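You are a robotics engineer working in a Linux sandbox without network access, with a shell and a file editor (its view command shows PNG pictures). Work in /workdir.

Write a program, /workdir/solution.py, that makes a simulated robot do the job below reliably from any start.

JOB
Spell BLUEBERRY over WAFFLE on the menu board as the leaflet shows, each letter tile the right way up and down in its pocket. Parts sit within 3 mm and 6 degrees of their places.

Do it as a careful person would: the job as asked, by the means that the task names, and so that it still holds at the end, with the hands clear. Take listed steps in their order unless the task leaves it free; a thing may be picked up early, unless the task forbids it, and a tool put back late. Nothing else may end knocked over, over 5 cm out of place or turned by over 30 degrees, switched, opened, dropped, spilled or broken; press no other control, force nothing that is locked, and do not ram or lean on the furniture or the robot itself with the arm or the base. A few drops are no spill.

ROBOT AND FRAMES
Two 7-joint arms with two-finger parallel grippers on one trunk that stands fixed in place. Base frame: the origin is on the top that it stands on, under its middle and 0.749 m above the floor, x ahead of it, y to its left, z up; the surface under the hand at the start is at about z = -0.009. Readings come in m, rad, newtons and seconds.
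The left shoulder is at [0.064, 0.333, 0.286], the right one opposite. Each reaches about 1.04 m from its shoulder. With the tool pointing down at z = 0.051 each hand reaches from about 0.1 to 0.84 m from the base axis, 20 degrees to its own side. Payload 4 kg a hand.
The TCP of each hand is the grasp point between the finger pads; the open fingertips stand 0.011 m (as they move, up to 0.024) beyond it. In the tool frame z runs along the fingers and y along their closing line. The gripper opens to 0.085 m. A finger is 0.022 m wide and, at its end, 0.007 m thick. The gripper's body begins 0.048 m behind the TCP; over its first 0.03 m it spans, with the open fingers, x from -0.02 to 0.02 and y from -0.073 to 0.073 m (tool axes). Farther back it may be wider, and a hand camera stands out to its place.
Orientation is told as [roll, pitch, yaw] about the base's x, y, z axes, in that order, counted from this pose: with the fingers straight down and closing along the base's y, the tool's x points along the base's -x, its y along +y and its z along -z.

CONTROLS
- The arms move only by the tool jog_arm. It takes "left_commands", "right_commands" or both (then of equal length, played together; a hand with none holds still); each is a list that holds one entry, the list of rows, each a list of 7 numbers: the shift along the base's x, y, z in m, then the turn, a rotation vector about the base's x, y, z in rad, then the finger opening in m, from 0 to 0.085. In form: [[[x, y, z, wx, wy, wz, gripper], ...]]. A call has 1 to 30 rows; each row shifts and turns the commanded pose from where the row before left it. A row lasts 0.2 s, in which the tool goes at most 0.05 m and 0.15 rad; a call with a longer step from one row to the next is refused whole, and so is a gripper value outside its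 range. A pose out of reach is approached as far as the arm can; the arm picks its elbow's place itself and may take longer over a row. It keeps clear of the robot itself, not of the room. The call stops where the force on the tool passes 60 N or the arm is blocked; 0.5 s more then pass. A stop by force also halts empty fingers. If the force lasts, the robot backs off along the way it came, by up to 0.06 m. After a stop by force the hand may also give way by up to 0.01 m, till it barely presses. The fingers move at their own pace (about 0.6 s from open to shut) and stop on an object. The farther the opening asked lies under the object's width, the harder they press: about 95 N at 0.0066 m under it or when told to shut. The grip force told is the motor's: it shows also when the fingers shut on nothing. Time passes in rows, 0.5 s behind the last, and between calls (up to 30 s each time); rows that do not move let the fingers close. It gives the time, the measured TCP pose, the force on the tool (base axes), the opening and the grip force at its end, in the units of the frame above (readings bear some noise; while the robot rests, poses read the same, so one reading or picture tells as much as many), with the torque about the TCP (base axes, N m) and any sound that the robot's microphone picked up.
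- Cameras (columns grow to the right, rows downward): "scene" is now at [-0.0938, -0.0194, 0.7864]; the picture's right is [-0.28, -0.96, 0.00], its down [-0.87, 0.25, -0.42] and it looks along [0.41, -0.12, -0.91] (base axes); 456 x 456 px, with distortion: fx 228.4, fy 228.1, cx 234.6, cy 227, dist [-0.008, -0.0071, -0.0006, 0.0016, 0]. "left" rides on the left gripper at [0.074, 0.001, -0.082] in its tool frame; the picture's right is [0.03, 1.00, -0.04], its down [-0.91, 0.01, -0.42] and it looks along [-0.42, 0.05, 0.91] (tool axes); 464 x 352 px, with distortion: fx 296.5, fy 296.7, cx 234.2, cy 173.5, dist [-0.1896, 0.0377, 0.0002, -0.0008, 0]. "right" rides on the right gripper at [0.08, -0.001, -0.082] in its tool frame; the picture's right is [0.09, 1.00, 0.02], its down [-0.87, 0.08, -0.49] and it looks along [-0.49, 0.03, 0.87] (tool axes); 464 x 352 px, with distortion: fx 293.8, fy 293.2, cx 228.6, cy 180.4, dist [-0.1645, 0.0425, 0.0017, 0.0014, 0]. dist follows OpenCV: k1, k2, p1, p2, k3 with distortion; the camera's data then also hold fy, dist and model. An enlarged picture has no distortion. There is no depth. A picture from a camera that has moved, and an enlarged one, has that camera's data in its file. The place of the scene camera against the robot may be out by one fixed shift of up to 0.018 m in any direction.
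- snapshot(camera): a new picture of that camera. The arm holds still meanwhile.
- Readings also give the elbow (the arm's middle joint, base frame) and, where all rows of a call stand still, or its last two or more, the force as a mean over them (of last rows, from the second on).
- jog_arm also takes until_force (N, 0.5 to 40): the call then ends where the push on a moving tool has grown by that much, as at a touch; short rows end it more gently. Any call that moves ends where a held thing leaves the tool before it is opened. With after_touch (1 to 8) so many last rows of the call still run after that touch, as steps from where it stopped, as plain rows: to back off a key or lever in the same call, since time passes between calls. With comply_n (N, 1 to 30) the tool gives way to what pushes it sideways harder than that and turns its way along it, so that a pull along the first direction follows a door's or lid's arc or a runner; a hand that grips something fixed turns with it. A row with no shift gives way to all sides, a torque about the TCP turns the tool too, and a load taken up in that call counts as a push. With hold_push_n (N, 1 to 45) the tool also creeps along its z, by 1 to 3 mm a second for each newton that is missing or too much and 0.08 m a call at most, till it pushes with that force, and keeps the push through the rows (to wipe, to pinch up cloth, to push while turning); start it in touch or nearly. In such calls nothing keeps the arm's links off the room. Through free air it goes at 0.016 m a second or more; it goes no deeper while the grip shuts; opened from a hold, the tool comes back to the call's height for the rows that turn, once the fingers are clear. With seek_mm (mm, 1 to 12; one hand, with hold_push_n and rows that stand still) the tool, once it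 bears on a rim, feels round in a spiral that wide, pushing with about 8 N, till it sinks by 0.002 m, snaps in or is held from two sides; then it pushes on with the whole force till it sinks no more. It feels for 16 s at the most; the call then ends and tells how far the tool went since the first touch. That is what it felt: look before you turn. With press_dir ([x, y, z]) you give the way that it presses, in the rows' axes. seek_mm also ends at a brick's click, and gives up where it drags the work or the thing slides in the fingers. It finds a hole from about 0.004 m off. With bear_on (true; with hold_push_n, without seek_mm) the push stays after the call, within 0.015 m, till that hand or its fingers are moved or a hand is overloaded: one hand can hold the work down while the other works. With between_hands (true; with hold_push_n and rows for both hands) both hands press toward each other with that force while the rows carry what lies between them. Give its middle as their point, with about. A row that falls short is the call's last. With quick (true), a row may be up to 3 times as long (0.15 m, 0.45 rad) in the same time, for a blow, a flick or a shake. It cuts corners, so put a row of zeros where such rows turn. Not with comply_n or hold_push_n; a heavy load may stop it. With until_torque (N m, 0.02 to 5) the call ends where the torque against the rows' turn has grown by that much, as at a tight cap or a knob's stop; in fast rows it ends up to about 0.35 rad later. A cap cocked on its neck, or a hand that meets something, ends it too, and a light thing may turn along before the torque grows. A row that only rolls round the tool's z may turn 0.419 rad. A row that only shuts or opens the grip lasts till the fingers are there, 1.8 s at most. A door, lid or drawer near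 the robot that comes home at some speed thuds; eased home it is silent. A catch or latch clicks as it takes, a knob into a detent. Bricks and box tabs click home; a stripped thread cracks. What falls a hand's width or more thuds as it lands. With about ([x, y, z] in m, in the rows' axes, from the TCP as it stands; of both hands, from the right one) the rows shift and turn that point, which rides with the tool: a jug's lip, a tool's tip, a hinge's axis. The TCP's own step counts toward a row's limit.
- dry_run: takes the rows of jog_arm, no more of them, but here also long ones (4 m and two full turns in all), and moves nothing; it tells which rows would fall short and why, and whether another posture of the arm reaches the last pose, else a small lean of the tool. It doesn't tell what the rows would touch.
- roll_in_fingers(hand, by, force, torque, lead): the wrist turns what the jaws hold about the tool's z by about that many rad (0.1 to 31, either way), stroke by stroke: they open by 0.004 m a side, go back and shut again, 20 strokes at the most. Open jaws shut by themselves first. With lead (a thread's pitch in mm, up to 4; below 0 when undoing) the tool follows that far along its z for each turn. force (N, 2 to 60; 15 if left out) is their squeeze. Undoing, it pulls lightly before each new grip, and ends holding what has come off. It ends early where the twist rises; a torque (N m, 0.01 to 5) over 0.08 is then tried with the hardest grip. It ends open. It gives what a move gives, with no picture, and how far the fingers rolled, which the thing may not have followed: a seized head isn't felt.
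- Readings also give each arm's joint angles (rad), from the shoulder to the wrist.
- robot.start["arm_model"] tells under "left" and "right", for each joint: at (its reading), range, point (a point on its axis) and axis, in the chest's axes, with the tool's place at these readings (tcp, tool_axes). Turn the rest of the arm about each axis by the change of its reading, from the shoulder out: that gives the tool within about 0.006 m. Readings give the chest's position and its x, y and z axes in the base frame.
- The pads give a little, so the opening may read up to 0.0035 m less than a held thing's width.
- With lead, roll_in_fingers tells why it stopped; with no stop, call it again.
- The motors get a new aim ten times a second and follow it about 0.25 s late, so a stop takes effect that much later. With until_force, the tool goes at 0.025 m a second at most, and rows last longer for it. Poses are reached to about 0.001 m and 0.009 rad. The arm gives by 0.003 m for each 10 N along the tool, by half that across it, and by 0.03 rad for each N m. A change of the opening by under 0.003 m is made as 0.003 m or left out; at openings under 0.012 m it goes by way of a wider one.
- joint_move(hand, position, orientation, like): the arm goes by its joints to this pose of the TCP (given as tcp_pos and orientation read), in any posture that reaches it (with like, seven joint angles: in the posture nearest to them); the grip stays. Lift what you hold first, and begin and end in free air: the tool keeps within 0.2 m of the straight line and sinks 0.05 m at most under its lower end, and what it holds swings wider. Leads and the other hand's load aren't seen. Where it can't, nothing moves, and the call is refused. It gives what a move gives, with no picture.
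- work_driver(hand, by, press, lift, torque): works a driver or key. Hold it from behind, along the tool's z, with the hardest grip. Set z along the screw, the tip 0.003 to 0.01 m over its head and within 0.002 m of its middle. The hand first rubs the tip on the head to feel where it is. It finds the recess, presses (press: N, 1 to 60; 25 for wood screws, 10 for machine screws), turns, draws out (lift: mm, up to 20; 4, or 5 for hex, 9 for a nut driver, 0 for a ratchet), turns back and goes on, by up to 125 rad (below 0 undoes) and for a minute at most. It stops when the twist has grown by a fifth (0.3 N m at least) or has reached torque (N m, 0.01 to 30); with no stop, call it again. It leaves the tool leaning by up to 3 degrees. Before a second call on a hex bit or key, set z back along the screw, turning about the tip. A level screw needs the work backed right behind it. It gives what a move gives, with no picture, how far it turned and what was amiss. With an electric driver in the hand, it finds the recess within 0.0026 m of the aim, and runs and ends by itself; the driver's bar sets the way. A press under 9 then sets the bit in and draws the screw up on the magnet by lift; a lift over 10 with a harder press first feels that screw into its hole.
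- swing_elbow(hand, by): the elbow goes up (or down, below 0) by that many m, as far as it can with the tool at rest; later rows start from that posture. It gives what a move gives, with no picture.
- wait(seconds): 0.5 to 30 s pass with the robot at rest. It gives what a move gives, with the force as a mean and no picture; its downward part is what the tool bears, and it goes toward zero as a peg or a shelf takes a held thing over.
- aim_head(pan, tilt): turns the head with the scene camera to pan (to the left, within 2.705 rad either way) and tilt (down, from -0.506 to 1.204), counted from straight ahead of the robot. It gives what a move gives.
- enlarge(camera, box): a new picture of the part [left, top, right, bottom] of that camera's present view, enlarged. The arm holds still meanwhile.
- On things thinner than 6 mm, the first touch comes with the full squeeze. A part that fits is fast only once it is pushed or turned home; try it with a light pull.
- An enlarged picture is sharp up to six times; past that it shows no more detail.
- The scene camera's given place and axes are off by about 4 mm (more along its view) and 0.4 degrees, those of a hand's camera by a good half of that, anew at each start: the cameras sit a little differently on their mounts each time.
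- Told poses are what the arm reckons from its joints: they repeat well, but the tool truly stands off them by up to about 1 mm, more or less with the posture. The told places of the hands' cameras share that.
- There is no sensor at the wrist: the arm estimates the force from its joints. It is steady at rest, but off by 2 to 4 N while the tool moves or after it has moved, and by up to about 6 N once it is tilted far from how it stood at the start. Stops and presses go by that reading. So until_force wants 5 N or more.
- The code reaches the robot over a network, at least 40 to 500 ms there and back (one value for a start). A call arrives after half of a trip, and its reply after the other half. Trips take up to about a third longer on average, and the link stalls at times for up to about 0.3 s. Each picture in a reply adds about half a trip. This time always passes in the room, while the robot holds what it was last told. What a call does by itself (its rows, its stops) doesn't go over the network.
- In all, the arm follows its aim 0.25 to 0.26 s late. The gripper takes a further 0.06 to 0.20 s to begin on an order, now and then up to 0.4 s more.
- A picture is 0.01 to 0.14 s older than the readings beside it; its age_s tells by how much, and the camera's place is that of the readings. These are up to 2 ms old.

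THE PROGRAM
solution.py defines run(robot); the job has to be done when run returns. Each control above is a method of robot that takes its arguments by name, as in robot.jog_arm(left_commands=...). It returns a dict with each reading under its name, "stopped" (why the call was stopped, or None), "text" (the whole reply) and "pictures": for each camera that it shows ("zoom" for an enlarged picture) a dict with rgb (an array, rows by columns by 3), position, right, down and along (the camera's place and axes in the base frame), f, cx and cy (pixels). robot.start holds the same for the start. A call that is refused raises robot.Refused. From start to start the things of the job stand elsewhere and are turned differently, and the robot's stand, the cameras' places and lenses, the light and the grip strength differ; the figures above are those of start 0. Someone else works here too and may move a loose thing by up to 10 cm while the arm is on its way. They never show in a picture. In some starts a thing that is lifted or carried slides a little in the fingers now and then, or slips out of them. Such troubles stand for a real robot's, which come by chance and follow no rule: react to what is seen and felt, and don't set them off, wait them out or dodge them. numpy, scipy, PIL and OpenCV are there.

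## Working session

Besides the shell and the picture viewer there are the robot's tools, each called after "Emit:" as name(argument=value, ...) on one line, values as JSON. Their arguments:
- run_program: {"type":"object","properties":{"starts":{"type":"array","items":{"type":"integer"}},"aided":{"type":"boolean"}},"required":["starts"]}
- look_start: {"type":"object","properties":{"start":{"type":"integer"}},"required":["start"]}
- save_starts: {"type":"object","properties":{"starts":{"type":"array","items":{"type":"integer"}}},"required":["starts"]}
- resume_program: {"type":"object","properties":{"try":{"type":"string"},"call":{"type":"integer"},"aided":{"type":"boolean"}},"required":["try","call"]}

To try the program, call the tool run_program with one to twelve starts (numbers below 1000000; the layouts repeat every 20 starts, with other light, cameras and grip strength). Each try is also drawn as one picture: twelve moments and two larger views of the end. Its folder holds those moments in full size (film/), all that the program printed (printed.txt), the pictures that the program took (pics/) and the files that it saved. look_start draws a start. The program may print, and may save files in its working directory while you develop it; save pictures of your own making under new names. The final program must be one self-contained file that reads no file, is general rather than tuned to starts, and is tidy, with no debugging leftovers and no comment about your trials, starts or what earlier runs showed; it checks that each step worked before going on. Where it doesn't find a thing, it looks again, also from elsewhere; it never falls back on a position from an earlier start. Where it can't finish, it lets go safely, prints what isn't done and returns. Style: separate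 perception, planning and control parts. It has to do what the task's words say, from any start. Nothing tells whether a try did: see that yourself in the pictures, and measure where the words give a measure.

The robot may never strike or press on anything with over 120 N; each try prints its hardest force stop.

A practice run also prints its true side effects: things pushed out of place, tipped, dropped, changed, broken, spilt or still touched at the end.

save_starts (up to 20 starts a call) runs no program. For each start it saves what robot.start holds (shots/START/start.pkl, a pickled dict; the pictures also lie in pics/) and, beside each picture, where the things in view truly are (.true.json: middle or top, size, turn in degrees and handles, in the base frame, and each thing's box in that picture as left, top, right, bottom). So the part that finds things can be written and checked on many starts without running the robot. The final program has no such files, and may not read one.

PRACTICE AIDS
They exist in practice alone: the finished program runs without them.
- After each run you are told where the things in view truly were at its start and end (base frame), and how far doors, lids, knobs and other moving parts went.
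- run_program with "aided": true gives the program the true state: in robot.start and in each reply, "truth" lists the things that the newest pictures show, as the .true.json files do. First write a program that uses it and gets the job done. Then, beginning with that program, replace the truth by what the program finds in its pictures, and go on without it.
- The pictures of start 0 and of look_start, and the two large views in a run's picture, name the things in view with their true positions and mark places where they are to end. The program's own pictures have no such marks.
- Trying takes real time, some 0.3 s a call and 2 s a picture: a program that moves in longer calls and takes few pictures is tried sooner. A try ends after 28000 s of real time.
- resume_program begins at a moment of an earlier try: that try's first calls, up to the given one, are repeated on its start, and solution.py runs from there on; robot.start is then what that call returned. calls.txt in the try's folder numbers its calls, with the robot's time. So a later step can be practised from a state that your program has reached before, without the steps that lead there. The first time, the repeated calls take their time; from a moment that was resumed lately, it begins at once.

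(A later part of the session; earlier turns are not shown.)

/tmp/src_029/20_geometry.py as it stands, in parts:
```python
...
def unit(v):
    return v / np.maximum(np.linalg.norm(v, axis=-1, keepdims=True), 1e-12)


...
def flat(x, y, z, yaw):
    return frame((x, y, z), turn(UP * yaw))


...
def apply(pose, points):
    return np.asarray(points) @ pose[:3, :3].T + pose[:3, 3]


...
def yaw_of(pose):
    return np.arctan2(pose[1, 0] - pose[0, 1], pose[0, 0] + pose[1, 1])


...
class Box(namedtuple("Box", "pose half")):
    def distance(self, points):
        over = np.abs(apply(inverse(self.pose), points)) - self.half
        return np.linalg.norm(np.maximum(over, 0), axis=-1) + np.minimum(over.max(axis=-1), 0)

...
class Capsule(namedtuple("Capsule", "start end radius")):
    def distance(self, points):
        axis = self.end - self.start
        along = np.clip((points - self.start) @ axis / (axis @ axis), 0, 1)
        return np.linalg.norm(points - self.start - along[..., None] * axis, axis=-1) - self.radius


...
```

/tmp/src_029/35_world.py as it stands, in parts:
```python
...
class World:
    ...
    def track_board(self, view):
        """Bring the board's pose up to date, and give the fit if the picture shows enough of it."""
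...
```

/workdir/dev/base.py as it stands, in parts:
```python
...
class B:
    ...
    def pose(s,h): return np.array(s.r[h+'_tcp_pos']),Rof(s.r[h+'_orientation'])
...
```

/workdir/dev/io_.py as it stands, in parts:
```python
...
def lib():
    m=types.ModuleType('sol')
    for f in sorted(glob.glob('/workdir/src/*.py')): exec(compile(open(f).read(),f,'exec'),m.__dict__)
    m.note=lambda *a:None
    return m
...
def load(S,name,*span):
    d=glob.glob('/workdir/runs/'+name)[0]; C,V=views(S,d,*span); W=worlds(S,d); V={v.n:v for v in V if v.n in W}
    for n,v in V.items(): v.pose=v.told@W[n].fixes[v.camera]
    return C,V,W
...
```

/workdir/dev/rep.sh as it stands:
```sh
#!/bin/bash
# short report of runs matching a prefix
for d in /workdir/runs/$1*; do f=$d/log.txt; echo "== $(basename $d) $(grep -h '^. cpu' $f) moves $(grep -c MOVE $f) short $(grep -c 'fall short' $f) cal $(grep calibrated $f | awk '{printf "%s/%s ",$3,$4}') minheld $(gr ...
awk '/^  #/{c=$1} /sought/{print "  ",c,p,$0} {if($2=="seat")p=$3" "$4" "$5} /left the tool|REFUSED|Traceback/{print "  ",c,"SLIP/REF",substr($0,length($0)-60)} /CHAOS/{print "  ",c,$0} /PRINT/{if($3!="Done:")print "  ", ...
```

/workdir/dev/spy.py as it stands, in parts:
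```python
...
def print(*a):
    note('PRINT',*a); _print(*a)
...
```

View /workdir/my/a.png

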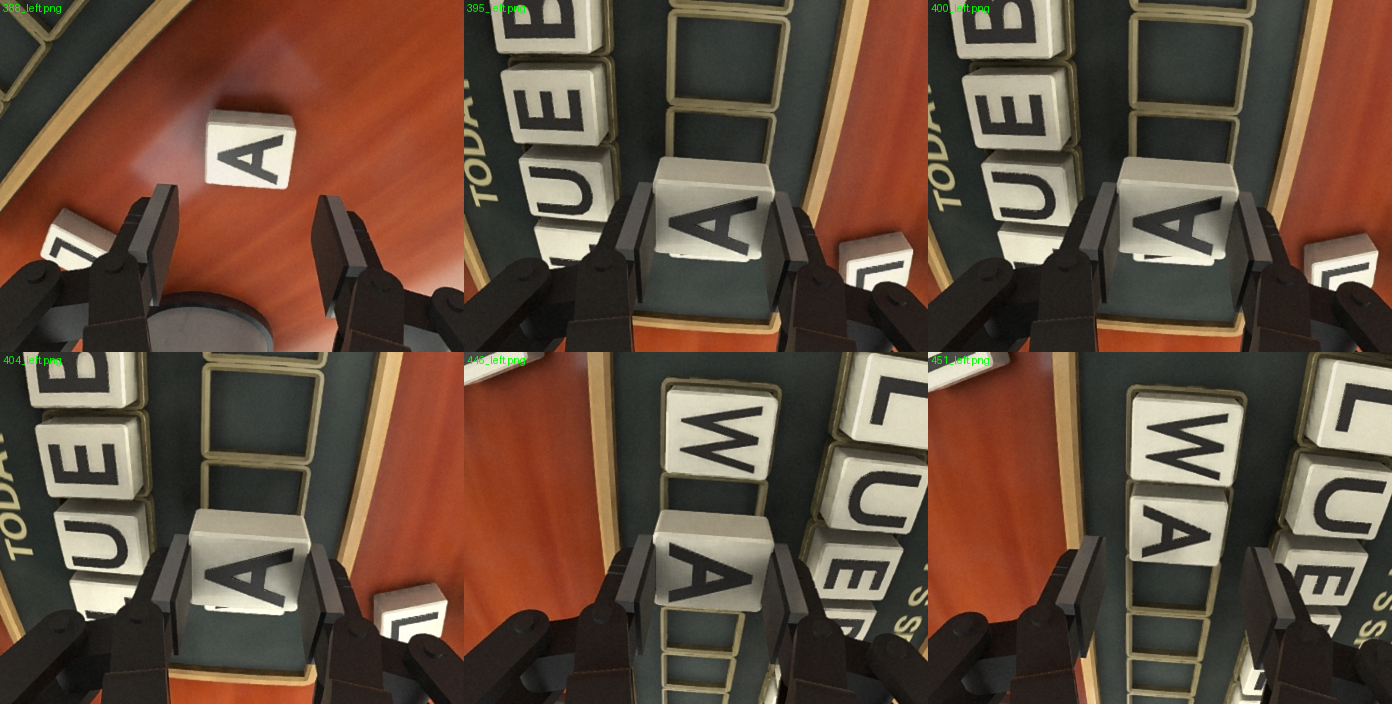

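Emit:
resume_program(try="030_start238", call=355, aided=true)

```text
start 238: the program ran to its end; ended at 778 s after 0 calls; force stops 0; side effects: menu a is still touched; picture: runs/031_start238/film.png
truly, at the start (base frame, m): menu board middle [0.275, -0.15, 0.002], turned -91.0 degrees; letter b tile middle [0.302, -0.551, 0.0], turned -45.0 degrees; letter l tile middle [0.122, -0.013, 0.0], turned 105.0 degrees; letter u tile middle [0.496, -0.49, 0.0], turned 55.0 degrees; letter e tile middle [0.217, 0.118, 0.0], turned 47.0 degrees; letter b tile middle [0.359, -0.395, 0.0], turned 158.0 degrees; letter e tile middle [0.092, 0.235, 0.0], turned -168.0 degrees; letter r tile middle [0.366, 0.092, 0.0], turned 35.0 degrees; letter r tile middle [0.07, -0.563, 0.0], turned -26.0 degrees; letter y tile middle [0.423, -0.389, 0.0], turned 153.0 degrees; letter w tile middle [0.371, 0.163, 0.0], turned -107.0 degrees; letter f tile middle [0.273, 0.302, 0.0], turned 14.0 degrees; letter f tile middle [0.243, 0.166, 0.0], turned -123.0 degrees; letter l tile middle [0.33, -0.478, 0.0], turned -180.0 degrees; letter e tile middle [0.302, 0.091, 0.0], turned -175.0 degrees; leaflet middle [0.527, -0.11, 0.119], turned -89.0 degrees
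truly, at the end (base frame, m): menu board middle [0.275, -0.15, 0.002], turned -91.0 degrees; letter b tile middle [0.296, 0.006, 0.015], turned -91.0 degrees; letter l tile middle [0.122, -0.013, 0.0], turned 105.0 degrees; letter b tile middle [0.293, -0.15, 0.015], turned -92.0 degrees; letter e tile middle [0.092, 0.235, 0.0], turned -168.0 degrees; letter r tile middle [0.292, -0.228, 0.015], turned -91.0 degrees; letter r tile middle [0.291, -0.267, 0.015], turned -91.0 degrees; letter y tile middle [0.29, -0.306, 0.015], turned -92.0 degrees; letter w tile middle [0.225, -0.051, 0.015], turned -91.0 degrees; letter a tile middle [0.227, -0.085, 0.022], turned -92.0 degrees; letter f tile middle [0.273, 0.302, 0.0], turned 14.0 degrees; letter f tile middle [0.243, 0.166, 0.0], turned -123.0 degrees; letter l tile middle [0.295, -0.033, 0.015], turned -91.0 degrees; leaflet middle [0.527, -0.11, 0.119], turned -89.0 degrees; letter t tile middle [0.382, 0.235, 0.0], turned -27.0 degrees; letter p tile middle [0.27, -0.438, 0.0], turned -64.0 degrees
time: 777.4
left_tcp_pos: [0.2269, -0.085, 0.0428]
left_orientation: [-0.002, 0.002, 1.541]
left_ft_force: [-0.6, 0.5, 1.3]
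left_ft_torque: [-0.04, 0.04, 0.0]
left_grip_width: 0.04
left_finger_force: 73.6
left_joint angles: [1.026, 0.709, -0.239, 1.84, 0.269, 0.623, 0.173]
left_elbow: [0.2061, 0.1001, 0.6059]
left joints allow a turn about the tool's z of: [3.665, -4.189]
stopped in row 9 (left hand): the force on the tool changed by as much as was asked; the commanded pose now lies on the row's line, as far along as the tool got
```

```bash
cd /workdir && cp /tmp/solution_029.py solution.py && cmp solution.py runs/030_start239/solution.py && echo restored
```

```text
restored
```

```bash
cd /workdir && cat src/33_board.py | sed -n 1,75p; sed -n 1,150p src/35_world.py; ./build.sh
```

```text
# =============================================================================
# Perception: board and leaflet
# =============================================================================

PLAN_STEP = 3 * MM
PLAN_GRID = grid(0.5, 1.05, PLAN_STEP) + [0.3, 0, 0]  # the table top within the arms' reach

# How far a fit may move the board: the search widths of its passes in mm, and its freedom.
BOARD_FAR = ((8, 6, 4, 2.5, 1.5, 1), (0.02, 0.02, 0.05, 0.01, 0.01, 0.1))
BOARD_NEAR = ((4, 2.5, 1.5, 1), (0.02, 0.02, 1e-4, 3e-4, 3e-4, 0.1))
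BOARD_SHIFTED = ((4, 2.5, 1.5, 1), (1e-3, 1e-3, 1e-7, 1e-7, 1e-7, 1e-7))


def board_edges(eye, filled):
    """Edges of the heading, the rims and the filled pockets' letters, as seen from `eye`."""
    parts = [along_line(end, start, 1.5 * MM, 0.5 * MM) for start, end in outlines(HEADING)]
    for (number, pocket), axis, sign in itertools.product(enumerate(POCKETS), (0, 1), (-1, 1)):
        out = sign * np.eye(3)[axis]
        along = np.cross(UP, out) * RIM_INNER[1 - axis]
        line = pocket + np.outer(np.linspace(-0.8, 0.8, 14), along)
        beyond = (eye - pocket) @ out
        shared = np.linalg.norm(POCKETS - pocket - 2 * RIM_OUTER[axis] * out, axis=1).min() < MM
        if beyond < RIM_OUTER[axis] and not shared:
            parts.append((line + RIM_OUTER[axis] * out + RIM_HEIGHT * UP, np.tile(out, (14, 1))))
        if beyond > RIM_INNER[axis] and number not in filled:
            edge = RIM_INNER[axis] * out + RIM_HEIGHT * UP
            slanted = (beyond - RIM_INNER[axis]) / eye[2] > RIM_CHAMFER[0] / RIM_CHAMFER[1]
            edge += RIM_CHAMFER[0] * out if slanted else -RIM_CHAMFER[1] * UP
            parts.append((line + edge, np.tile(-out, (14, 1))))
    points, dark = joined(parts)
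    shares = np.linspace(0, (TILE[2] - points[:, 2:]) / (eye[2] - points[:, 2:]), 5)
    sight_lines = points + shares * (eye - points)
    shown, letters = np.ones(len(points), bool), []
    for number in filled:
        inside = np.abs(sight_lines - POCKETS[number])[..., :2] < TILE[:2] / 2 + 2 * MM
        shown &= ~inside.all(axis=-1).any(axis=0)
        ink, to_ink = glyph_edges(SPELLING[number])
        letters.append((ink[::6] + POCKETS[number] + TILE[2] * UP, to_ink[::6]))
    return joined([(points[shown], dark[shown])] + letters)


def fit_board(view, pose, scale, filled, search):
    edges = board_edges(apply(inverse(pose), view.eye) / scale, filled)
    return fit_edges(view, pose, scale, edges, np.array(search[0]) * MM, search[1])


def shows_frame(view, pose, scale):
    """Is the frame brighter than the slate beside it, on all sides that are in view?"""
    ends = (BOARD[:2] - FRAME_WIDTH) / 2 * np.array([(-1, -1), (1, -1), (1, 1), (-1, 1)])
    shares = []
    for start, end in zip(ends, np.roll(ends, -1, 0)):
        points, inward = along_line(start, end, 4 * MM, 20 * MM)
        pairs = np.array([points, points + 14 * MM * inward]) + RIM_HEIGHT * UP
        pairs = apply(pose, pairs * scale)
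        shown = view.shows(pairs).all(axis=0)
        wood, slate = sample(view.rgb[..., 0], view.project(pairs))[:, shown]
        if len(wood) > 8:
            shares.append(np.mean(wood > 1.3 * slate))
    return min(shares, default=0) > 0.6


def board_pattern(brightness):
    """What marks the board in a plan: the dark slate, and thin bright lines."""
    smooth = cv2.GaussianBlur(brightness, (0, 0), 3)
    lines = cv2.GaussianBlur(brightness, (0, 0), 1) - smooth
    return np.dstack([np.tanh(3 * (0.6 - smooth)) * 0.4, np.tanh(8 * lines / (smooth + 0.1))])


@lru_cache(None)
def board_template(yaw, scale):
    points = apply(flat(0, 0, 0, -yaw), grid(0.25, 0.25, PLAN_STEP / 3))[..., :2] / scale

    def inside(middle, half):
        offsets = np.abs(points - middle[:2])
        return (offsets[..., 0] < half[0]) & (offsets[..., 1] < half[1])
# =============================================================================
# Perception: the map
# =============================================================================

CLOSE = 0.8 * MM  # the pixel size up to which a picture tells how a tile sits


class World:
    """What is known about the table top."""

    def __init__(self):
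        self.fixes = {camera: np.eye(4) for camera in ("scene",) + SIDES}
        self.table, self.scale = 0.0, 1.0
        self.doubt = 0.03  # how far off all places may be until the cameras are calibrated
        self.board = self.leaflet = None
        self.board_in_doubt = False
        self.tiles = []
        self.trail = []  # where tiles were last had that may be missing now
        self.early_views, self.sightings = [], []  # what the calibration goes by
        self.places = []  # where things of the job were seen: nothing tall stands among them
        self.bare = np.zeros(PLAN_GRID.shape[:2], bool)

    # ---- questions

    def pocket(self, number):
        """The pose of a tile that is down in this pocket."""
        return self.board.pose @ frame((POCKETS[number] + TILE[2] * UP) * self.scale)

    def filled(self):
        return [tile.pocket for tile in self.tiles if tile.pocket is not None]

    def loose(self, letters=(*GLYPHS, BLANK)):
        return [tile for tile in self.tiles if tile.letter in letters and tile.pocket is None]

    def on_table(self, pose):
        """Does a tile at this pose lie flat on the table, face up?"""
        return abs(pose[2, 3] - self.level(TILE[2])) < MM and tilt_of(pose) < 0.01

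    def fallen(self):
        return [tile for tile in self.loose(SPELLING + BLANK) if not self.on_table(tile.pose)]

    def missing(self):
        """Are tiles needed that are not on the map, with their letter or as blank ones?"""
        letters = Counter(tile.letter for tile in self.tiles)
        return sum((Counter(SPELLING) - letters).values()) > letters[BLANK]

    def tile_box(self, pose):
        return Box(pose @ frame(TILE_MIDDLE * self.scale), TILE * self.scale / 2)

    def resting(self, place, axes):
        """The pose of a tile with these axes that rests on the table at a place."""
        middle = frame((*place[:2], self.level(tile_height(axes) / 2)), axes)
        return middle @ frame(-TILE_MIDDLE * self.scale)

    def board_box(self):
        return Box(at_height(self.board.pose, self.level(BOARD[2] / 2)), BOARD * self.scale / 2)

    def area(self):
        """The part of the table that the job takes up, from the floor to the ceiling."""
        lines = ConvexHull(np.array(self.places)[:, :2]).equations if self.places else [[0, 0, 9]]
        return Convex(np.insert(lines, 2, 0, axis=1))

    def level(self, height):
        return self.table + height * self.scale

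    def over_board(self, pose):
        offsets = np.abs(apply(inverse(self.board.pose), pose[:3, 3]))
        return (offsets < BOARD * self.scale / 2)[:2].all()

    def behind_leaflet(self, eye, place):
        return self.leaflet and self.leaflet.distance(np.linspace(eye, place, 200)).min() < 0

    def hidden(self, eye, place):
        line = np.linspace(eye, place, 200)
        return (self.behind_leaflet(eye, place) or HEAD_MAST.distance(line).min() < 0
                or HEAD_PLATE.distance(line).min() < 10 * MM)

    def faces(self, eye, pose):
        """Does a tile at this pose turn its face to an eye, with nothing between?"""
        return unit(eye - pose[:3, 3]) @ pose[:3, 2] > 0.72 and not self.hidden(eye, pose[:3, 3])

    # ---- board and leaflet

    def search_board(self, view):
        """Look for the board in the whole picture; true if it is there."""
        fit = find_board(view, self.level(SLATE_HEIGHT), self.scale, self.filled())
        if not fit:
            return False
        first, self.board = not self.board, self.board or Thing(fit.pose)
        met = fit.points[fit.met]
        self.sightings.append(sighting(view, self.board, fit.pose, met[::8], self.scale))
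        if first:
            self.scale *= (view.eye[2] - self.level(SLATE_HEIGHT)) / (view.eye[2] - fit.pose[2, 3])
        self.move_board(self.lowered(view, fit.pose, SLATE_HEIGHT))
        return True

    def board_fit(self, view, search):
        view = view.without(self.tile_box(tile.pose) for tile in self.loose())
        fit = fit_board(view, self.board.pose, self.scale, self.filled(), search)
        note("board fit", fit.met.sum(), fit.met.mean())
        return fit if fit.met.mean() > 0.7 and tilt_of(fit.pose) < 0.05 else None

    def track_board(self, view):
        """Bring the board's pose up to date, and give the fit if the picture shows enough of it."""
        fit = self.board_fit(view, BOARD_FAR if self.doubt else BOARD_NEAR)
        if not fit or fit.met.sum() < 150 or (self.doubt and fit.met.mean() < 0.85):
            return None
        met = fit.points[fit.met]
        self.sightings.append(sighting(view, self.board, fit.pose, met[::25], self.scale))
        if view.camera in SIDES:
            middle = frame(met.mean(axis=0) * [1, 1, 0] * self.scale)
            self.move_board(self.lowered(view, fit.pose @ middle, SLATE_HEIGHT) @ inverse(middle))
        return fit

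    def sighted_pocket(self, view, number):
        """A pocket as a picture from over it shows it; None if the board is not there."""
        fit = self.track_board(view)
        if not fit and not shows_frame(view, self.board.pose, self.scale):
            return None
        fit = fit or self.board_fit(view, BOARD_SHIFTED) or self.board
        place = apply(fit.pose, (POCKETS[number] + TILE[2] * UP) * self.scale)
        return frame(place, self.board.pose[:3, :3])

    def move_board(self, pose):
        note("board", (pose[:3, 3] - self.board.pose[:3, 3]) / MM, np.degrees(yaw_of(pose)))
        self.board.pose = pose
        self.places.extend(self.board_box().corners())
        for tile in self.tiles:
            self.move_tile(tile, tile.pose if tile.pocket is None else self.pocket(tile.pocket))

    def search_leaflet(self, view):
        points = find_leaflet(view, self.board.pose, self.table, self.scale)
        if points is not None:
            self.leaflet = Convex(ConvexHull(points).equations)
        return points is not None

    def shun_behind_board(self):
        """With no leaflet found, keep out of all the room where it could stand."""
        foot = at_height(self.board.pose, self.table) @ frame((0, BOARD[1] / 2 * self.scale, 0))
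        self.leaflet = Convex(ConvexHull(apply(foot, LEAFLET * (0.52, 0.6, 0.45))).equations)

    # ---- tiles

    def lowered(self, view, pose, height):
        """The flat pose at this height over the table that lies on the same line of sight."""
        return flat(*view.on_level(view.project(pose[:3, 3]), self.level(height))[0], yaw_of(pose))

    def settled(self, view, reading):
        """A reading's pose, set onto the table or the slate if it lies there; None if no tile."""
        place = reading.pose[:3, 3]
2278 solution.py
```

Emit:
run_program(starts=[238], aided=true)

```text
start 238: the program ran to its end; ended at 1210 s after 595 calls; force stops 0; side effects: none; picture: runs/032_start238/film.png
truly, at the start (base frame, m): menu board middle [0.275, -0.15, 0.002], turned -91.0 degrees; letter b tile middle [0.302, -0.551, 0.0], turned -45.0 degrees; letter l tile middle [0.122, -0.013, 0.0], turned 105.0 degrees; letter u tile middle [0.496, -0.49, 0.0], turned 55.0 degrees; letter e tile middle [0.217, 0.118, 0.0], turned 47.0 degrees; letter b tile middle [0.359, -0.395, 0.0], turned 158.0 degrees; letter e tile middle [0.092, 0.235, 0.0], turned -168.0 degrees; letter r tile middle [0.366, 0.092, 0.0], turned 35.0 degrees; letter r tile middle [0.07, -0.563, 0.0], turned -26.0 degrees; letter y tile middle [0.423, -0.389, 0.0], turned 153.0 degrees; letter w tile middle [0.371, 0.163, 0.0], turned -107.0 degrees; letter f tile middle [0.273, 0.302, 0.0], turned 14.0 degrees; letter f tile middle [0.243, 0.166, 0.0], turned -123.0 degrees; letter l tile middle [0.33, -0.478, 0.0], turned -180.0 degrees; letter e tile middle [0.302, 0.091, 0.0], turned -175.0 degrees; leaflet middle [0.527, -0.11, 0.119], turned -89.0 degrees
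truly, at the end (base frame, m): menu board middle [0.275, -0.15, 0.002], turned -91.0 degrees; letter b tile middle [0.296, 0.006, 0.015], turned -92.0 degrees; letter l tile middle [0.222, -0.207, 0.015], turned -91.0 degrees; letter u tile middle [0.295, -0.072, 0.015], turned -92.0 degrees; letter e tile middle [0.293, -0.111, 0.015], turned -91.0 degrees; letter b tile middle [0.293, -0.15, 0.015], turned -91.0 degrees; letter e tile middle [0.221, -0.247, 0.015], turned -91.0 degrees; letter r tile middle [0.291, -0.228, 0.015], turned -91.0 degrees; letter r tile middle [0.291, -0.267, 0.015], turned -91.0 degrees; letter y tile middle [0.29, -0.306, 0.015], turned -91.0 degrees; letter w tile middle [0.225, -0.051, 0.015], turned -91.0 degrees; letter a tile middle [0.224, -0.09, 0.015], turned -91.0 degrees; letter f tile middle [0.223, -0.129, 0.015], turned -91.0 degrees; letter f tile middle [0.223, -0.169, 0.015], turned -91.0 degrees; letter l tile middle [0.295, -0.033, 0.015], turned -92.0 degrees; letter e tile middle [0.292, -0.189, 0.015], turned -91.0 degrees
Setback: the fingers met something beside the E.
Setback: the left hand lost its tile.
Setback: the fingers have no room beside the R.
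Setback: the fingers have no room beside the R.
Setback: the board does not show where it was.
Done: the board reads BLUEBERRY over WAFFLE.
```

```bash
cd /workdir && cp /tmp/solution_029.py solution.py; dev/rep.sh 032; grep -n "MOVE\|^. board \[" runs/032_start238/log.txt | cut -c1-110 | tail -52
```

```text
== 032_start238 . cpu 167 moves 26 short 0 cal 135/0.571 161/0.793  minheld 0.891 pressed 3.2 2.8 2.6 1.8 2.3 0.2 
   #155 . tiles RB gone E
   #155 . PRINT Setback: the fingers met something beside the E.
   #223 [0.2 -0.5 3.4 . sought [-0.169 0.47 0.0]
   #228 [0.4 -0.4 2.9 . sought [-0.534 0.812 0.0]
   #270 SLIP/REF g left the tool; the commanded pose is now the measured one']
   #272 . PRINT Setback: the left hand lost its tile.
   #279 . PRINT Setback: the fingers have no room beside the R.
   #289 . PRINT Setback: the fingers have no room beside the R.
   #341 [-0.3 -0.3 2.8 . sought [-0.0192 0.5 0.0]
   #402 [-0.4 -0.8 5.1 . sought [0.0 0.5 0.0]
   #406 [0.7 -0.2 5.0 . sought [-0.203 0.957 0.0]
   #416 . PRINT Setback: the board does not show where it was.
   #537 [0.2 0.2 2.5 . sought [0.0498 0.498 0.0]
635:. board [-0.0108 0.2 0.0] -91
651:. board [-0.0449 -0.0476 0.0] -91
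667:. board [0.282 -0.245 0.0] -91
679:. board [0.0885 -0.0905 0.0] -91
682:. MOVE None R right 1 -24 1.71 5.62 [0.068 -0.563 0.00861] [0.102 -0.135 0.00861]
726:. MOVE 7 R left 2 0 0 0.01 [0.102 -0.136 0.00861] [0.291 -0.267 0.0246]
753:. board [-0.45 0.0889 0.0] -91.1
761:. board [0.0462 0.413 -2.78e-14] -91.1
764:. MOVE 7 R left 2 0 0 0.01 [0.217 -0.239 0.0246] [0.29 -0.267 0.0246]
770:. board [-0.124 -0.355 2.78e-14] -91.2
774:. board [0.0221 0.0393 0.0] -91.2
782:. board [0.0599 0.579 -2.78e-14] -91.2
789:. board [-0.11 -0.331 0.0] -91.1
791:. MOVE 7 R left 0 0 0 0.719 [0.216 -0.239 0.0246] [0.29 -0.267 0.0246]
797:. board [0.775 0.31 2.78e-14] -91.1
801:. board [-0.0254 0.0477 0.0] -91.1
809:. board [-0.309 -0.267 -2.78e-14] -91.1
816:. board [-0.213 -0.153 0.0] -91.1
818:. MOVE 7 R left 2 12 0.316 2.14 [0.217 -0.239 0.0246] [0.29 -0.267 0.0246]
838:. board [0.0449 -0.236 2.78e-14] -91
850:. board [0.095 -0.0319 0.0] -91
853:. MOVE None Y left 0 35 0.921 4.59 [0.424 -0.388 0.00861] [0.117 -0.12 0.00861]
888:. MOVE 8 Y left 2 0 0 0.519 [0.116 -0.12 0.00861] [0.29 -0.306 0.0246]
943:. MOVE 9 W left 2 0 0 0.0812 [0.37 0.164 0.00861] [0.224 -0.0511 0.0246]
977:. MOVE None A right 3 -35 2.5 6.96 [0.103 -0.456 0.00861] [0.102 -0.135 0.00861]
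995:. board [1.9 7.0 -1.39e-14] -91.3
1022:. MOVE 10 A left 2 0 0 0.01 [0.101 -0.136 0.00861] [0.226 -0.0829 0.0246]
1119:. board [-2.7 -6.4 -1.39e-14] -91
1127:. board [0.759 -0.17 0.0] -91.2
1134:. board [-0.319 -0.358 0.0] -91
1136:. MOVE 10 A left 0 0 0 0.723 [0.103 -0.136 0.00861] [0.223 -0.0901 0.0246]
1158:. board [0.172 0.594 2.78e-14] -91.2
1170:. board [0.0306 0.45 0.0] -91.2
1173:. MOVE 11 F right 2 12 0.316 1.53 [0.272 0.304 0.00861] [0.223 -0.128 0.0246]
1200:. board [0.0252 -0.618 0.0] -90.9
1212:. board [0.059 0.0262 0.0] -91
1215:. MOVE None F right 0 0 0 3.44 [0.242 0.168 0.00861] [0.147 0.09 0.00861]
1247:. MOVE 12 F left 2 12 0.316 1.4 [0.146 0.0907 0.00861] [0.222 -0.168 0.0246]
1274:. board [0.0234 -0.642 0.0] -91.1
1286:. board [0.181 0.134 0.0] -91.2
1289:. MOVE None L left 3 24 0.632 3.26 [0.122 -0.0137 0.00861] [0.117 -0.195 0.00861]
1321:. MOVE 13 L left 2 0 0 0.01 [0.117 -0.195 0.00861] [0.221 -0.207 0.0246]
1341:. board [0.00952 -0.188 0.0] -91.1
1357:. board [0.00958 0.124 0.0] -91.1
1369:. board [-0.00965 -0.0455 0.0] -91.1
1372:. MOVE None E right 3 -12 1.86 6.08 [0.0912 0.236 0.00861] [0.117 -0.09 0.00861]
1412:. board [-0.395 2.7 0.0] -90.8
1415:. MOVE 14 E left 2 0 0 0.01 [0.117 -0.0889 0.00861] [0.221 -0.244 0.0246]
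1442:. board [0.279 -2.6 0.0] -91.1
1457:. board [-0.0125 0.148 0.0] -91.1
1466:. board [-0.159 0.0929 -2.78e-14] -91.2
1473:. board [-0.247 -0.136 0.0] -91
```

```bash
cd /workdir && f=runs/032_start238/log.txt; grep -n "calibrated" $f; sed -n 990,997p $f | grep -v '^. off' | cut -c1-150; sed -n 1022,1075p $f | grep "board\|held" ; cat src/34_calibrate.py; sed -n '/def see(/,$p' src/35_world.py
```

```text
153:. calibrated 135 0.571 [0.0021 0.0039 0.00386 -0.000358 -0.000795 0.000199 0.000168 -0.00136 0.00165 -0.00388 0.00334 0.00378 0.00305 0.000316 0.00507 -0.00411 0.00137 -0.00129 -0.00836 1.0]
260:. calibrated 161 0.793 [0.00611 0.00334 0.00419 -0.000942 -0.00512 -0.00133 0.00052 -0.00166 0.00226 -0.00459 0.00212 0.00312 0.00229 0.00056 0.00234 -0.00412 0.00411 -0.00482 -0.00943 1.0]
  #372 dry_run t   
  #373 jog_arm t776.3  r n24 [0.1015,-0.4643,0.0709] [-0.003,-0.611,1.764] q[-0.9,0.7,0.6,2.3,-0.3,0.9,0.4] F[-0.2,1.1,1.2] w0.0419/0.2 
  #374 snapshot t {'camera': 'right'}  
. board fit 213 0.795
. board [1.9 7.0 -1.39e-14] -91.3
. tiles A gone 
  #375 jog_arm t778.4  r n3 [0.1028,-0.4638,0.0443] [-0.002,-0.613,1.763] q[-0.9,0.7,0.5,2.3,-0.4,0.8,0.5] F[-0.5,0.1,0.9] w0.0419/0.0 
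. board fit 17 0.68
. held match 0.921 [-0.3 -0.2 0.1 0.1 -0.0 2.4]
. board fit 67 0.332
. board fit 68 0.337
. held match 0.92 [0.0 -0.1 -0.1 0.1 0.0 1.0]
. board fit 62 0.449
. board fit 56 0.409
. held match 0.917 [0.4 -0.1 -0.1 0.1 0.0 -1.9]
. board fit 54 0.394
# =============================================================================
# Perception: calibration
# =============================================================================

class Thing:
    """A tile (with its letter) or the board (without)."""

    def __init__(self, pose, letter=None):
        self.pose, self.letter = pose, letter
        self.pixel = np.inf  # the pixel size of the picture that gave the pose
        self.pocket = None  # the number of its own pocket, once it is seen to sit there

    def __str__(self):
        return "upturned tile" if self.letter == BLANK else self.letter or "board"


Sighting = namedtuple("Sighting", "thing camera told points ideal noise")


def sighting(view, thing, pose, points, scale):
    """Where a view shows these points of a thing that lies flat on the table."""
    local = apply(inverse(view.pose) @ pose, points * scale)
    noise = np.hypot(0.4 / view.focal[0], 0.5 * MM / local[:, 2:])
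    return Sighting(thing, view.camera, view.told, points, local[:, :2] / local[:, 2:], noise)


def calibrate(sightings, table, scale):
    """Camera fixes, table height, scale and poses of things that agree best with all sightings."""
    cameras = ("scene",) + SIDES
    things = list(dict.fromkeys(s.thing for s in sightings))
    counts = [len(s.points) for s in sightings]
    which = np.repeat([things.index(s.thing) for s in sightings], counts)
    camera = np.repeat([cameras.index(s.camera) for s in sightings], counts)
    told = np.repeat([s.told for s in sightings], counts, axis=0)
    points, ideal, noise = joined((s.points, s.ideal, s.noise) for s in sightings)
    heights = np.array([TILE[2] if thing.letter else SLATE_HEIGHT for thing in things])
    expected = np.r_[np.zeros(18), table, scale]
    leeway = np.r_[np.repeat([0.02, 0.015, 0.006, 0.01, 0.006, 0.01], 3), 0.03, 0.1]

    def unpack(x):
        fixes = np.array([frame(fix[:3], turn(fix[3:])) for fix in x[:18].reshape(3, 6)])
        places = x[20:].reshape(-1, 3)
        poses = np.tile(np.eye(4), (len(things), 1, 1))
        poses[:, :3, :3] = turn(places[:, 2:] * UP)
        poses[:, :3, 3] = np.c_[places[:, :2], x[18] + heights * x[19]]
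        return fixes, poses

    def misses(x, softness):
        fixes, poses = unpack(x)
        eyes = told @ fixes[camera]
        seen = np.einsum("nij,nj->ni", poses[which, :3, :3], points * x[19]) + poses[which, :3, 3]
        local = np.einsum("ni,nij->nj", seen - eyes[:, :3, 3], eyes[:, :3, :3])
        miss = ((local[:, :2] / local[:, 2:] - ideal) / noise).ravel()
        return np.r_[miss / (1 + miss ** 2 / 4) ** softness, (x[:20] - expected) / leeway]

    x = np.concatenate([expected] + [(*thing.pose[:2, 3], yaw_of(thing.pose)) for thing in things])
    for softness in (0.25, 0.45):  # wild sightings count less and less
        x = least_squares(misses, x, args=(softness,), x_scale="jac", max_nfev=30).x
    fixes, poses = unpack(x)
    note("calibrated", len(sightings), np.std(misses(x, 0)), x[:20])
    return dict(zip(cameras, fixes)), x[18], x[19], dict(zip(things, poses))


    def see(self, view):
        """Bring the map up to date with a picture, and give the tiles that it shows."""
        if view.camera == "scene":
            self.see_table(view)
        if self.doubt < RIM_OUTER[0] / 2:  # else one rim may pass for another
            self.track_board(view)
        return self.see_tiles(view)

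    def calibrate(self, doubt):
        """Make all pictures so far agree, and draw the map anew from them with less doubt."""
        solution = calibrate(self.sightings, self.table, self.scale)
        self.fixes, self.table, self.scale, poses = solution
        views, self.doubt = self.early_views, doubt
        self.tiles, self.places, self.early_views, self.sightings = [], [], [], []
        self.move_board(at_height(poses.get(self.board, self.board.pose), self.level(SLATE_HEIGHT)))
        for view in views:
            view.pose = view.told @ self.fixes[view.camera]
            self.see(view)
```

```bash
cd /workdir && cat dev/round1.py; for d in runs/019* runs/020* runs/026*; do echo -n "$(basename $d | cut -c10-): $(grep calibrated $d/log.txt | awk '{printf "%s ",$4}') | "; done; echo; for d in runs/019* runs/020* runs/026* runs/027* runs/032*; do awk -v d=$(basename $d) '/MOVE/{m=1} /^  #/{c=$1} /board fit/{p=$4" "$5} /^. board \[/{a=substr($3,2); b=$4; if(m && a*a+b*b>2.25) print d,c,p,a,b}' $d/log.txt; done
```

```text
"""Offline: first calibration round on recorded surveys, against the recorded final map."""
import sys; sys.path.insert(0,'/workdir/dev')
from io_ import *
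import os
S=lib(); part=int(sys.argv[1])
runs=sorted(os.path.basename(d) for p in ('019*','020*','025*') for d in glob.glob('/workdir/runs/'+p))
for name in runs[part::2]:
    C,V,W=load(S,name,0,125); n1=min(n for n in W if not W[n].doubt); ref=W[n1]; end=W[max(W)]
    w=S.World(); ns=sorted(n for n in V if n<n1); kind={c[0]:c[1] for c in C}
    for n in ns:
        v=V[n]
        if v.camera=='scene' and kind[n]=='snapshot': continue
        if not w.board: w.search_board(v)
        else: w.see(v)
    w.early_views=[]; w.calibrate(.005)
    probe=S.apply(ref.board.pose,np.array([[-.2,.2,.25],[.2,.2,.25],[0,.15,0]])); told=V[ns[0]].told
    d=S.apply(told@w.fixes['scene']@S.inverse(told@ref.fixes['scene']),probe)-probe
    print(name,'scale %.4f table %.1f'%(w.scale/ref.scale-1,(w.table-ref.table)*1e3),'board',(np.concatenate(S.step_between(end.board.pose,w.board.pose))*1e3).round(1)[[0,1,5]],'scene',np.linalg.norm(d,axis=1).max().round(4),flush=True)
140: 0.362 0.618  | 141: 0.32 0.387  | 142: 0.28 0.325  | 143: 0.226 0.289  | 144: 0.654 0.648  | 145: 3.24 0.425  | 146: 0.385 0.4  | 147: 0.516 0.537  | 148: 0.383 0.429  | 149: 0.199 0.233  | 150: 0.465 0.625  | 151: 0.379 0.372  | 152: 2.06 0.307  | 153: 0.723 0.71  | 154: 0.275 0.372  | 155: 0.386 0.41  | 156: 1.4 0.341  | 157: 0.451 0.519  | 158: 0.378 0.351  | 159: 0.368 0.443  | 170: 0.17 0.413  | 171: 0.213 0.407  | 172: 0.294 0.462  | 173: 0.265 0.381  | 174: 0.278 0.413  | 175: 0.303 0.453  | 176: 0.204 0.368  | 177: 0.273 0.452  | 178: 0.297 0.489  | 179: 0.167 0.29  | 182: 0.421 0.455  | 202: 0.292 0.361  | 
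019_start140 #124 182 0.995 -0.0136 2.5
019_start140 #177 305 0.897 -0.165 -1.6
019_start143 #212 296 0.894 -0.531 -1.8
019_start143 #247 193 0.975 0.163 1.8
019_start143 #388 209 0.905 -0.139 -1.5
019_start144 #105 619 0.978 0.014 1.5
019_start144 #235 188 0.895 -0.444 -1.9
019_start144 #290 234 0.996 -0.175 2.1
019_start144 #362 272 0.982 1.5 0.368
019_start145 #98 203 0.835 0.619 1.4
019_start146 #120 157 1 0.12 1.6
019_start146 #172 362 0.938 -0.0963 -1.5
019_start147 #94 166 0.874 -0.302 1.9
019_start147 #108 261 0.926 -1.6 -1.2
019_start147 #128 274 0.961 1.5 -0.0752
019_start147 #149 383 0.987 2.3 -0.859
019_start147 #183 338 0.98 -1.7 1.2
019_start147 #270 208 0.995 2.1 -1.2
019_start147 #286 267 0.989 -0.814 1.6
019_start147 #328 215 0.973 -1.5 0.439
019_start148 #321 232 0.967 -0.617 -2.1
019_start148 #356 317 0.932 0.112 -2.3
020_start150 #257 223 0.965 -2.0 2.2
020_start150 #285 531 0.998 2.1 -2.3
020_start150 #332 335 0.933 -2.0 1.8
020_start150 #352 176 0.931 1.7 -2.2
020_start151 #276 325 0.926 0.224 1.9
020_start152 #100 262 0.929 0.777 -2.3
020_start152 #159 371 0.981 -0.667 2.1
020_start152 #294 274 0.965 -0.363 1.9
020_start152 #335 211 0.872 0.69 -1.5
020_start152 #351 429 0.962 -0.948 1.5
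020_start152 #366 332 0.954 1.0 -2.3
020_start152 #393 495 0.992 -1.1 1.1
020_start153 #146 239 0.964 0.268 -1.8
020_start153 #217 361 0.97 1.3 1.4
020_start153 #235 353 0.986 0.0802 1.7
020_start153 #254 295 1 0.121 -2.2
020_start153 #310 282 0.972 0.0936 1.9
020_start153 #325 414 0.956 -0.443 -1.7
020_start154 #110 161 0.778 0.473 1.5
020_start154 #130 286 0.973 0.166 -1.7
020_start155 #238 284 0.95 -0.667 -1.7
020_start155 #322 189 0.974 -1.2 -3.4
020_start155 #337 155 0.951 -0.198 2.9
020_start155 #408 193 0.739 -0.316 3.4
020_start155 #423 379 0.977 0.915 -2.3
020_start156 #91 161 1 -0.548 1.6
020_start156 #345 282 0.976 -0.195 1.5
020_start157 #144 267 0.908 1.3 0.781
020_start157 #164 402 0.95 -1.2 -1.1
020_start159 #112 261 0.929 -0.0675 2.1
020_start159 #198 562 0.971 -0.509 -1.7
020_start159 #337 473 0.983 -0.0465 -1.9
020_start159 #393 215 0.79 -1.6 -5.7
020_start159 #474 104 0.382 0.74 4.2
020_start159 #477 240 1 1.0 1.4
020_start159 #493 274 0.979 -0.0963 1.6
020_start159 #606 381 0.864 -0.809 -1.5
026_start172 #99 167 1 0.663 1.5
026_start172 #114 284 0.996 0.358 -1.8
026_start172 #250 603 0.998 -0.0921 -1.5
026_start172 #264 268 0.95 0.14 1.5
026_start172 #325 407 0.969 -0.536 -1.7
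026_start175 #261 259 0.775 -0.0818 2.1
026_start175 #273 158 0.981 -0.624 -4.0
026_start175 #333 181 0.774 0.909 1.4
026_start176 #325 220 0.936 -0.69 1.9
026_start178 #343 201 0.791 0.966 4.5
026_start178 #369 160 0.879 -0.761 -4.4
026_start179 #123 298 0.946 -0.0762 -2.0
026_start179 #303 266 0.709 0.664 3.3
026_start179 #348 577 1 -0.562 -2.7
026_start179 #430 208 0.819 0.986 -2.6
026_start179 #456 401 0.978 -0.931 2.2
032_start238 #205 329 0.943 0.301 -2.0
032_start238 #374 213 0.795 1.9 7.0
032_start238 #433 173 0.496 -2.7 -6.4
032_start238 #565 150 0.815 -0.395 2.7
032_start238 #579 210 0.933 0.279 -2.6
```

```bash
cd /workdir && cat > dev/board_views.py <<'EOF'
"""Offline: error of the board pose from each hand picture, against steepness and distance."""
import sys,os; sys.path.insert(0,'/workdir/dev')
from io_ import *
S=lib(); part=int(sys.argv[1]); out=[]
runs=sorted(os.path.basename(d) for p in ('026*','027*','032*') for d in glob.glob('/workdir/runs/'+p))
for name in runs[part::2]:
    C,V,W=load(S,name); ns=[n for n in sorted(V) if not W[n].doubt and V[n].camera!='scene']
    B=np.array([[*W[n].board.pose[:3,3],S.yaw_of(W[n].board.pose)] for n in ns]); ref=S.flat(*np.median(B,axis=0))
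    for n in ns:
        w,v=W[n],V[n]; w.board.pose=ref.copy(); held=v.r[v.camera+'_finger_force']>5
        fit=w.track_board(v)
        if not fit: continue
        mid=S.apply(ref,fit.points[fit.met].mean(0)*w.scale); los=v.eye-mid
        e=np.linalg.norm(S.apply(w.board.pose,S.POCKETS)-S.apply(ref,S.POCKETS),axis=1).max()
        out.append((int(name[-3:]),n,S.unit(los)[2],np.linalg.norm(los),fit.met.sum(),fit.met.mean(),e*1e3,held))
    del C,V,W
np.save('/tmp/bv%d.npy'%part,out)
EOF
(python3 dev/board_views.py 0 & python3 dev/board_views.py 1; wait); python3 - <<'EOF'
import numpy as np
np.set_printoptions(suppress=True,linewidth=200,precision=2)
A=np.r_[np.load('/tmp/bv0.npy'),np.load('/tmp/bv1.npy')]
for lo,hi in zip([0,.4,.5,.6,.7,.8,.9],[.4,.5,.6,.7,.8,.9,1]):
    a=A[(A[:,2]>=lo)&(A[:,2]<hi)]
    if len(a): print(lo,hi,len(a),'held',int(a[:,7].sum()),np.percentile(a[:,6],[50,90,100]))
print(A[np.argsort(-A[:,6])[:14]])
EOF
```

```text
0 0.4 8 held 2 [3.24 7.93 8.61]
0.4 0.5 5 held 2 [2.05 2.44 2.61]
0.6 0.7 11 held 4 [1.25 1.63 1.84]
0.7 0.8 86 held 47 [0.69 1.2  1.6 ]
0.8 0.9 123 held 65 [0.53 0.98 1.99]
0.9 1 224 held 92 [0.43 0.88 1.57]
[[238.   244.     0.18   0.56 305.     0.72   8.61   0.  ]
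 [238.   374.     0.19   0.42 253.     0.81   7.64   0.  ]
 [178.   343.     0.19   0.42 253.     0.82   4.98   0.  ]
 [179.   303.     0.2    0.49 298.     0.72   3.43   0.  ]
 [175.   444.     0.25   0.28 172.     0.91   3.06   1.  ]
 [179.   430.     0.2    0.37 199.     0.81   2.88   0.  ]
 [175.   261.     0.24   0.42 233.     0.76   2.72   0.  ]
 [238.   565.     0.45   0.26 150.     0.85   2.61   0.  ]
 [238.   560.     0.47   0.25 194.     0.84   2.17   1.  ]
 [175.   268.     0.41   0.25 185.     0.96   2.05   1.  ]
 [172.   202.     0.87   0.16 385.     0.9    1.99   1.  ]
 [238.   192.     0.83   0.17 450.     0.91   1.9    0.  ]
 [179.   109.     0.64   0.21 235.     0.9    1.84   0.  ]
 [238.   187.     0.83   0.17 431.     0.89   1.79   1.  ]]
```

```bash
cd /workdir && for d in runs/019* runs/020* runs/026* runs/027* runs/032*; do awk -v d=$(basename $d) '/^  #/{c=$1;k=0} /board fit/{k++; if(k==1)p=$4" "$5; if(k==2){n++; if($5<=0.7||$5=="nan")s=d" "c" "p" | "$4" "$5}} /^. seat/{if(s)print s,"seat",$3,$4,$5; s=""} END{printf "%s",(n?"":"")}' $d/log.txt; done; echo; cat runs/0{19,20,26}*/log.txt | awk '/^  #/{k=0} /board fit/{k++; if(k==2) printf "%s/%s ",$4,$5}' | fold -w 3000 | head -c 1500
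```

```text
019_start140 #295 33 0.733 | 30 0.682 seat [0.2 -0.3 2.9
019_start140 #300 29 0.69 | 27 0.628 seat [-0.1 0.0 2.3
019_start141 #85 26 1 | 0 0 seat [-0.0 -0.1 -0.4
019_start143 #73 0 0 | 0 0 seat [0.1 -0.1 2.6
019_start144 #83 18 0.9 | 0 0 seat [0.3 -0.2 0.6
019_start144 #252 59 0.819 | 41 0.562 seat [0.7 1.1 -1.9
019_start146 #90 0 0 | 0 0 seat [0.2 0.3 -0.1
019_start146 #261 0 0 | 0 0 seat [0.3 -0.5 -1.0
019_start147 #72 33 0.569 | 0 0 seat [-0.1 0.4 2.8
019_start148 #99 121 0.992 | 74 0.638 seat [-0.1 -1.1 5.8
019_start148 #103 123 1 | 77 0.647 seat [0.9 0.2 5.1
019_start148 #107 123 1 | 77 0.647 seat [0.4 -0.1 4.6
019_start149 #94 73 1 | 43 0.606 seat [0.2 1.1 -0.8
020_start150 #74 17 0.531 | 0 0 seat [0.3 0.0 -0.5
020_start155 #503 101 0.815 | 78 0.634 seat [-0.3 -0.5 -1.1
020_start157 #245 36 0.735 | 30 0.612 seat [0.3 -0.2 2.7
020_start157 #250 35 0.714 | 32 0.667 seat [0.6 -0.5 -1.4
020_start159 #285 109 0.619 | 111 0.642 seat [-0.1 0.1 0.0
020_start159 #326 50 0.625 | 37 0.468 seat [0.1 0.0 1.1
020_start159 #419 94 0.425 | 87 0.394 seat [0.2 -0.9 3.2
020_start159 #424 74 0.365 | 77 0.381 seat [0.2 -0.8 2.6
020_start159 #429 78 0.39 | 78 0.39 seat [0.4 -0.8 2.7
020_start159 #557 128 0.719 | 80 0.447 seat [0.0 0.2 0.3
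020_start159 #595 52 0.542 | 42 0.483 seat [0.3 -0.1 0.8
026_start170 #83 812 0.998 | 0 0 seat [0.1 -0.6 -0.7
026_start170 #227 30 0.769 | 28 0.7 seat [-0.2 0.6 -0.7
026_start182 #87 88 1 | 0 0 seat [0.4 0.7 0.7
026_start202 #86 80 1 | 0 0 seat [0.1 0.2 0.2
027_start182 #90 88 1 | 0 0 seat [-0.2 0.6 -0.2
032_start238 #400 67 0.332 | 68 0.337 seat [-0.4 -0.8 5.1
032_start238 #404 62 0.449 | 56 0.409 seat [0.7 -0.2 5.0

103/1 81/0.757 94/0.783 30/0.682 27/0.628 39/0.83 0/0 77/0.951 130/0.915 68/0.958 136/0.913 0/0 80/0.976 133/0.806 0/0 41/0.562 126/0.754 39/1 147/0.961 33/0.733 34/0.708 0/0 0/0 120/0.8 115/0.885 0/0 123/0.961 118/0.908 17/1 74/0.638 77/0.647 77/0.647 0/0 43/0.606 0/0 93/1 143/0.861 34/0.81 12/1 113/1 52/1 115/0.991 33/1 120/1 50/0.794 68/1 128/1 45/1 20/1 35/0.714 78/0.634 24/1 87/0.897 116/1 110/0.991 125/0.839 134/0.793 115/0.821 82/1 119/1 30/0.612 32/0.667 130/0.861 129/0.866 134/0.876 126/0.92 137/1 106/1 100/0.952 99/0.99 101/0.935 161/1 104/1 111/0.642 37/0.468 87/0.394 77/0.381 78/0.39 80/0.447 42/0.483 849/1 0/0 92/1 129/0.791 28/0.7 835/1 16/1 68/1 144/0.867 157/0.935 143/0.917 823/1 23/1 112/0.926 835/1 21/1 135/1 75/0.974 398/1 77/1 112/1 87/0.757 127/0.984 148/0.855 140/0.903 673/1 62/1 24/1 107/0.892 110/0.894 148/0.791 137/0.979 109/0.973 820/1 24/1 73/1 56/0.862 47/0.839 140/0.892 849/1 72/1 102/1 42/0.933 39/0.848 112/0.889 835/1 103/1 119/0.826 65/0.802 139/0.903 150/0.993 132/0.874 835/1 173/1 90/0.882 54/0.947 63/0.969 0/0 88/1 103/0.888 0/0 79/1 112/0.949 135/0.877 
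```

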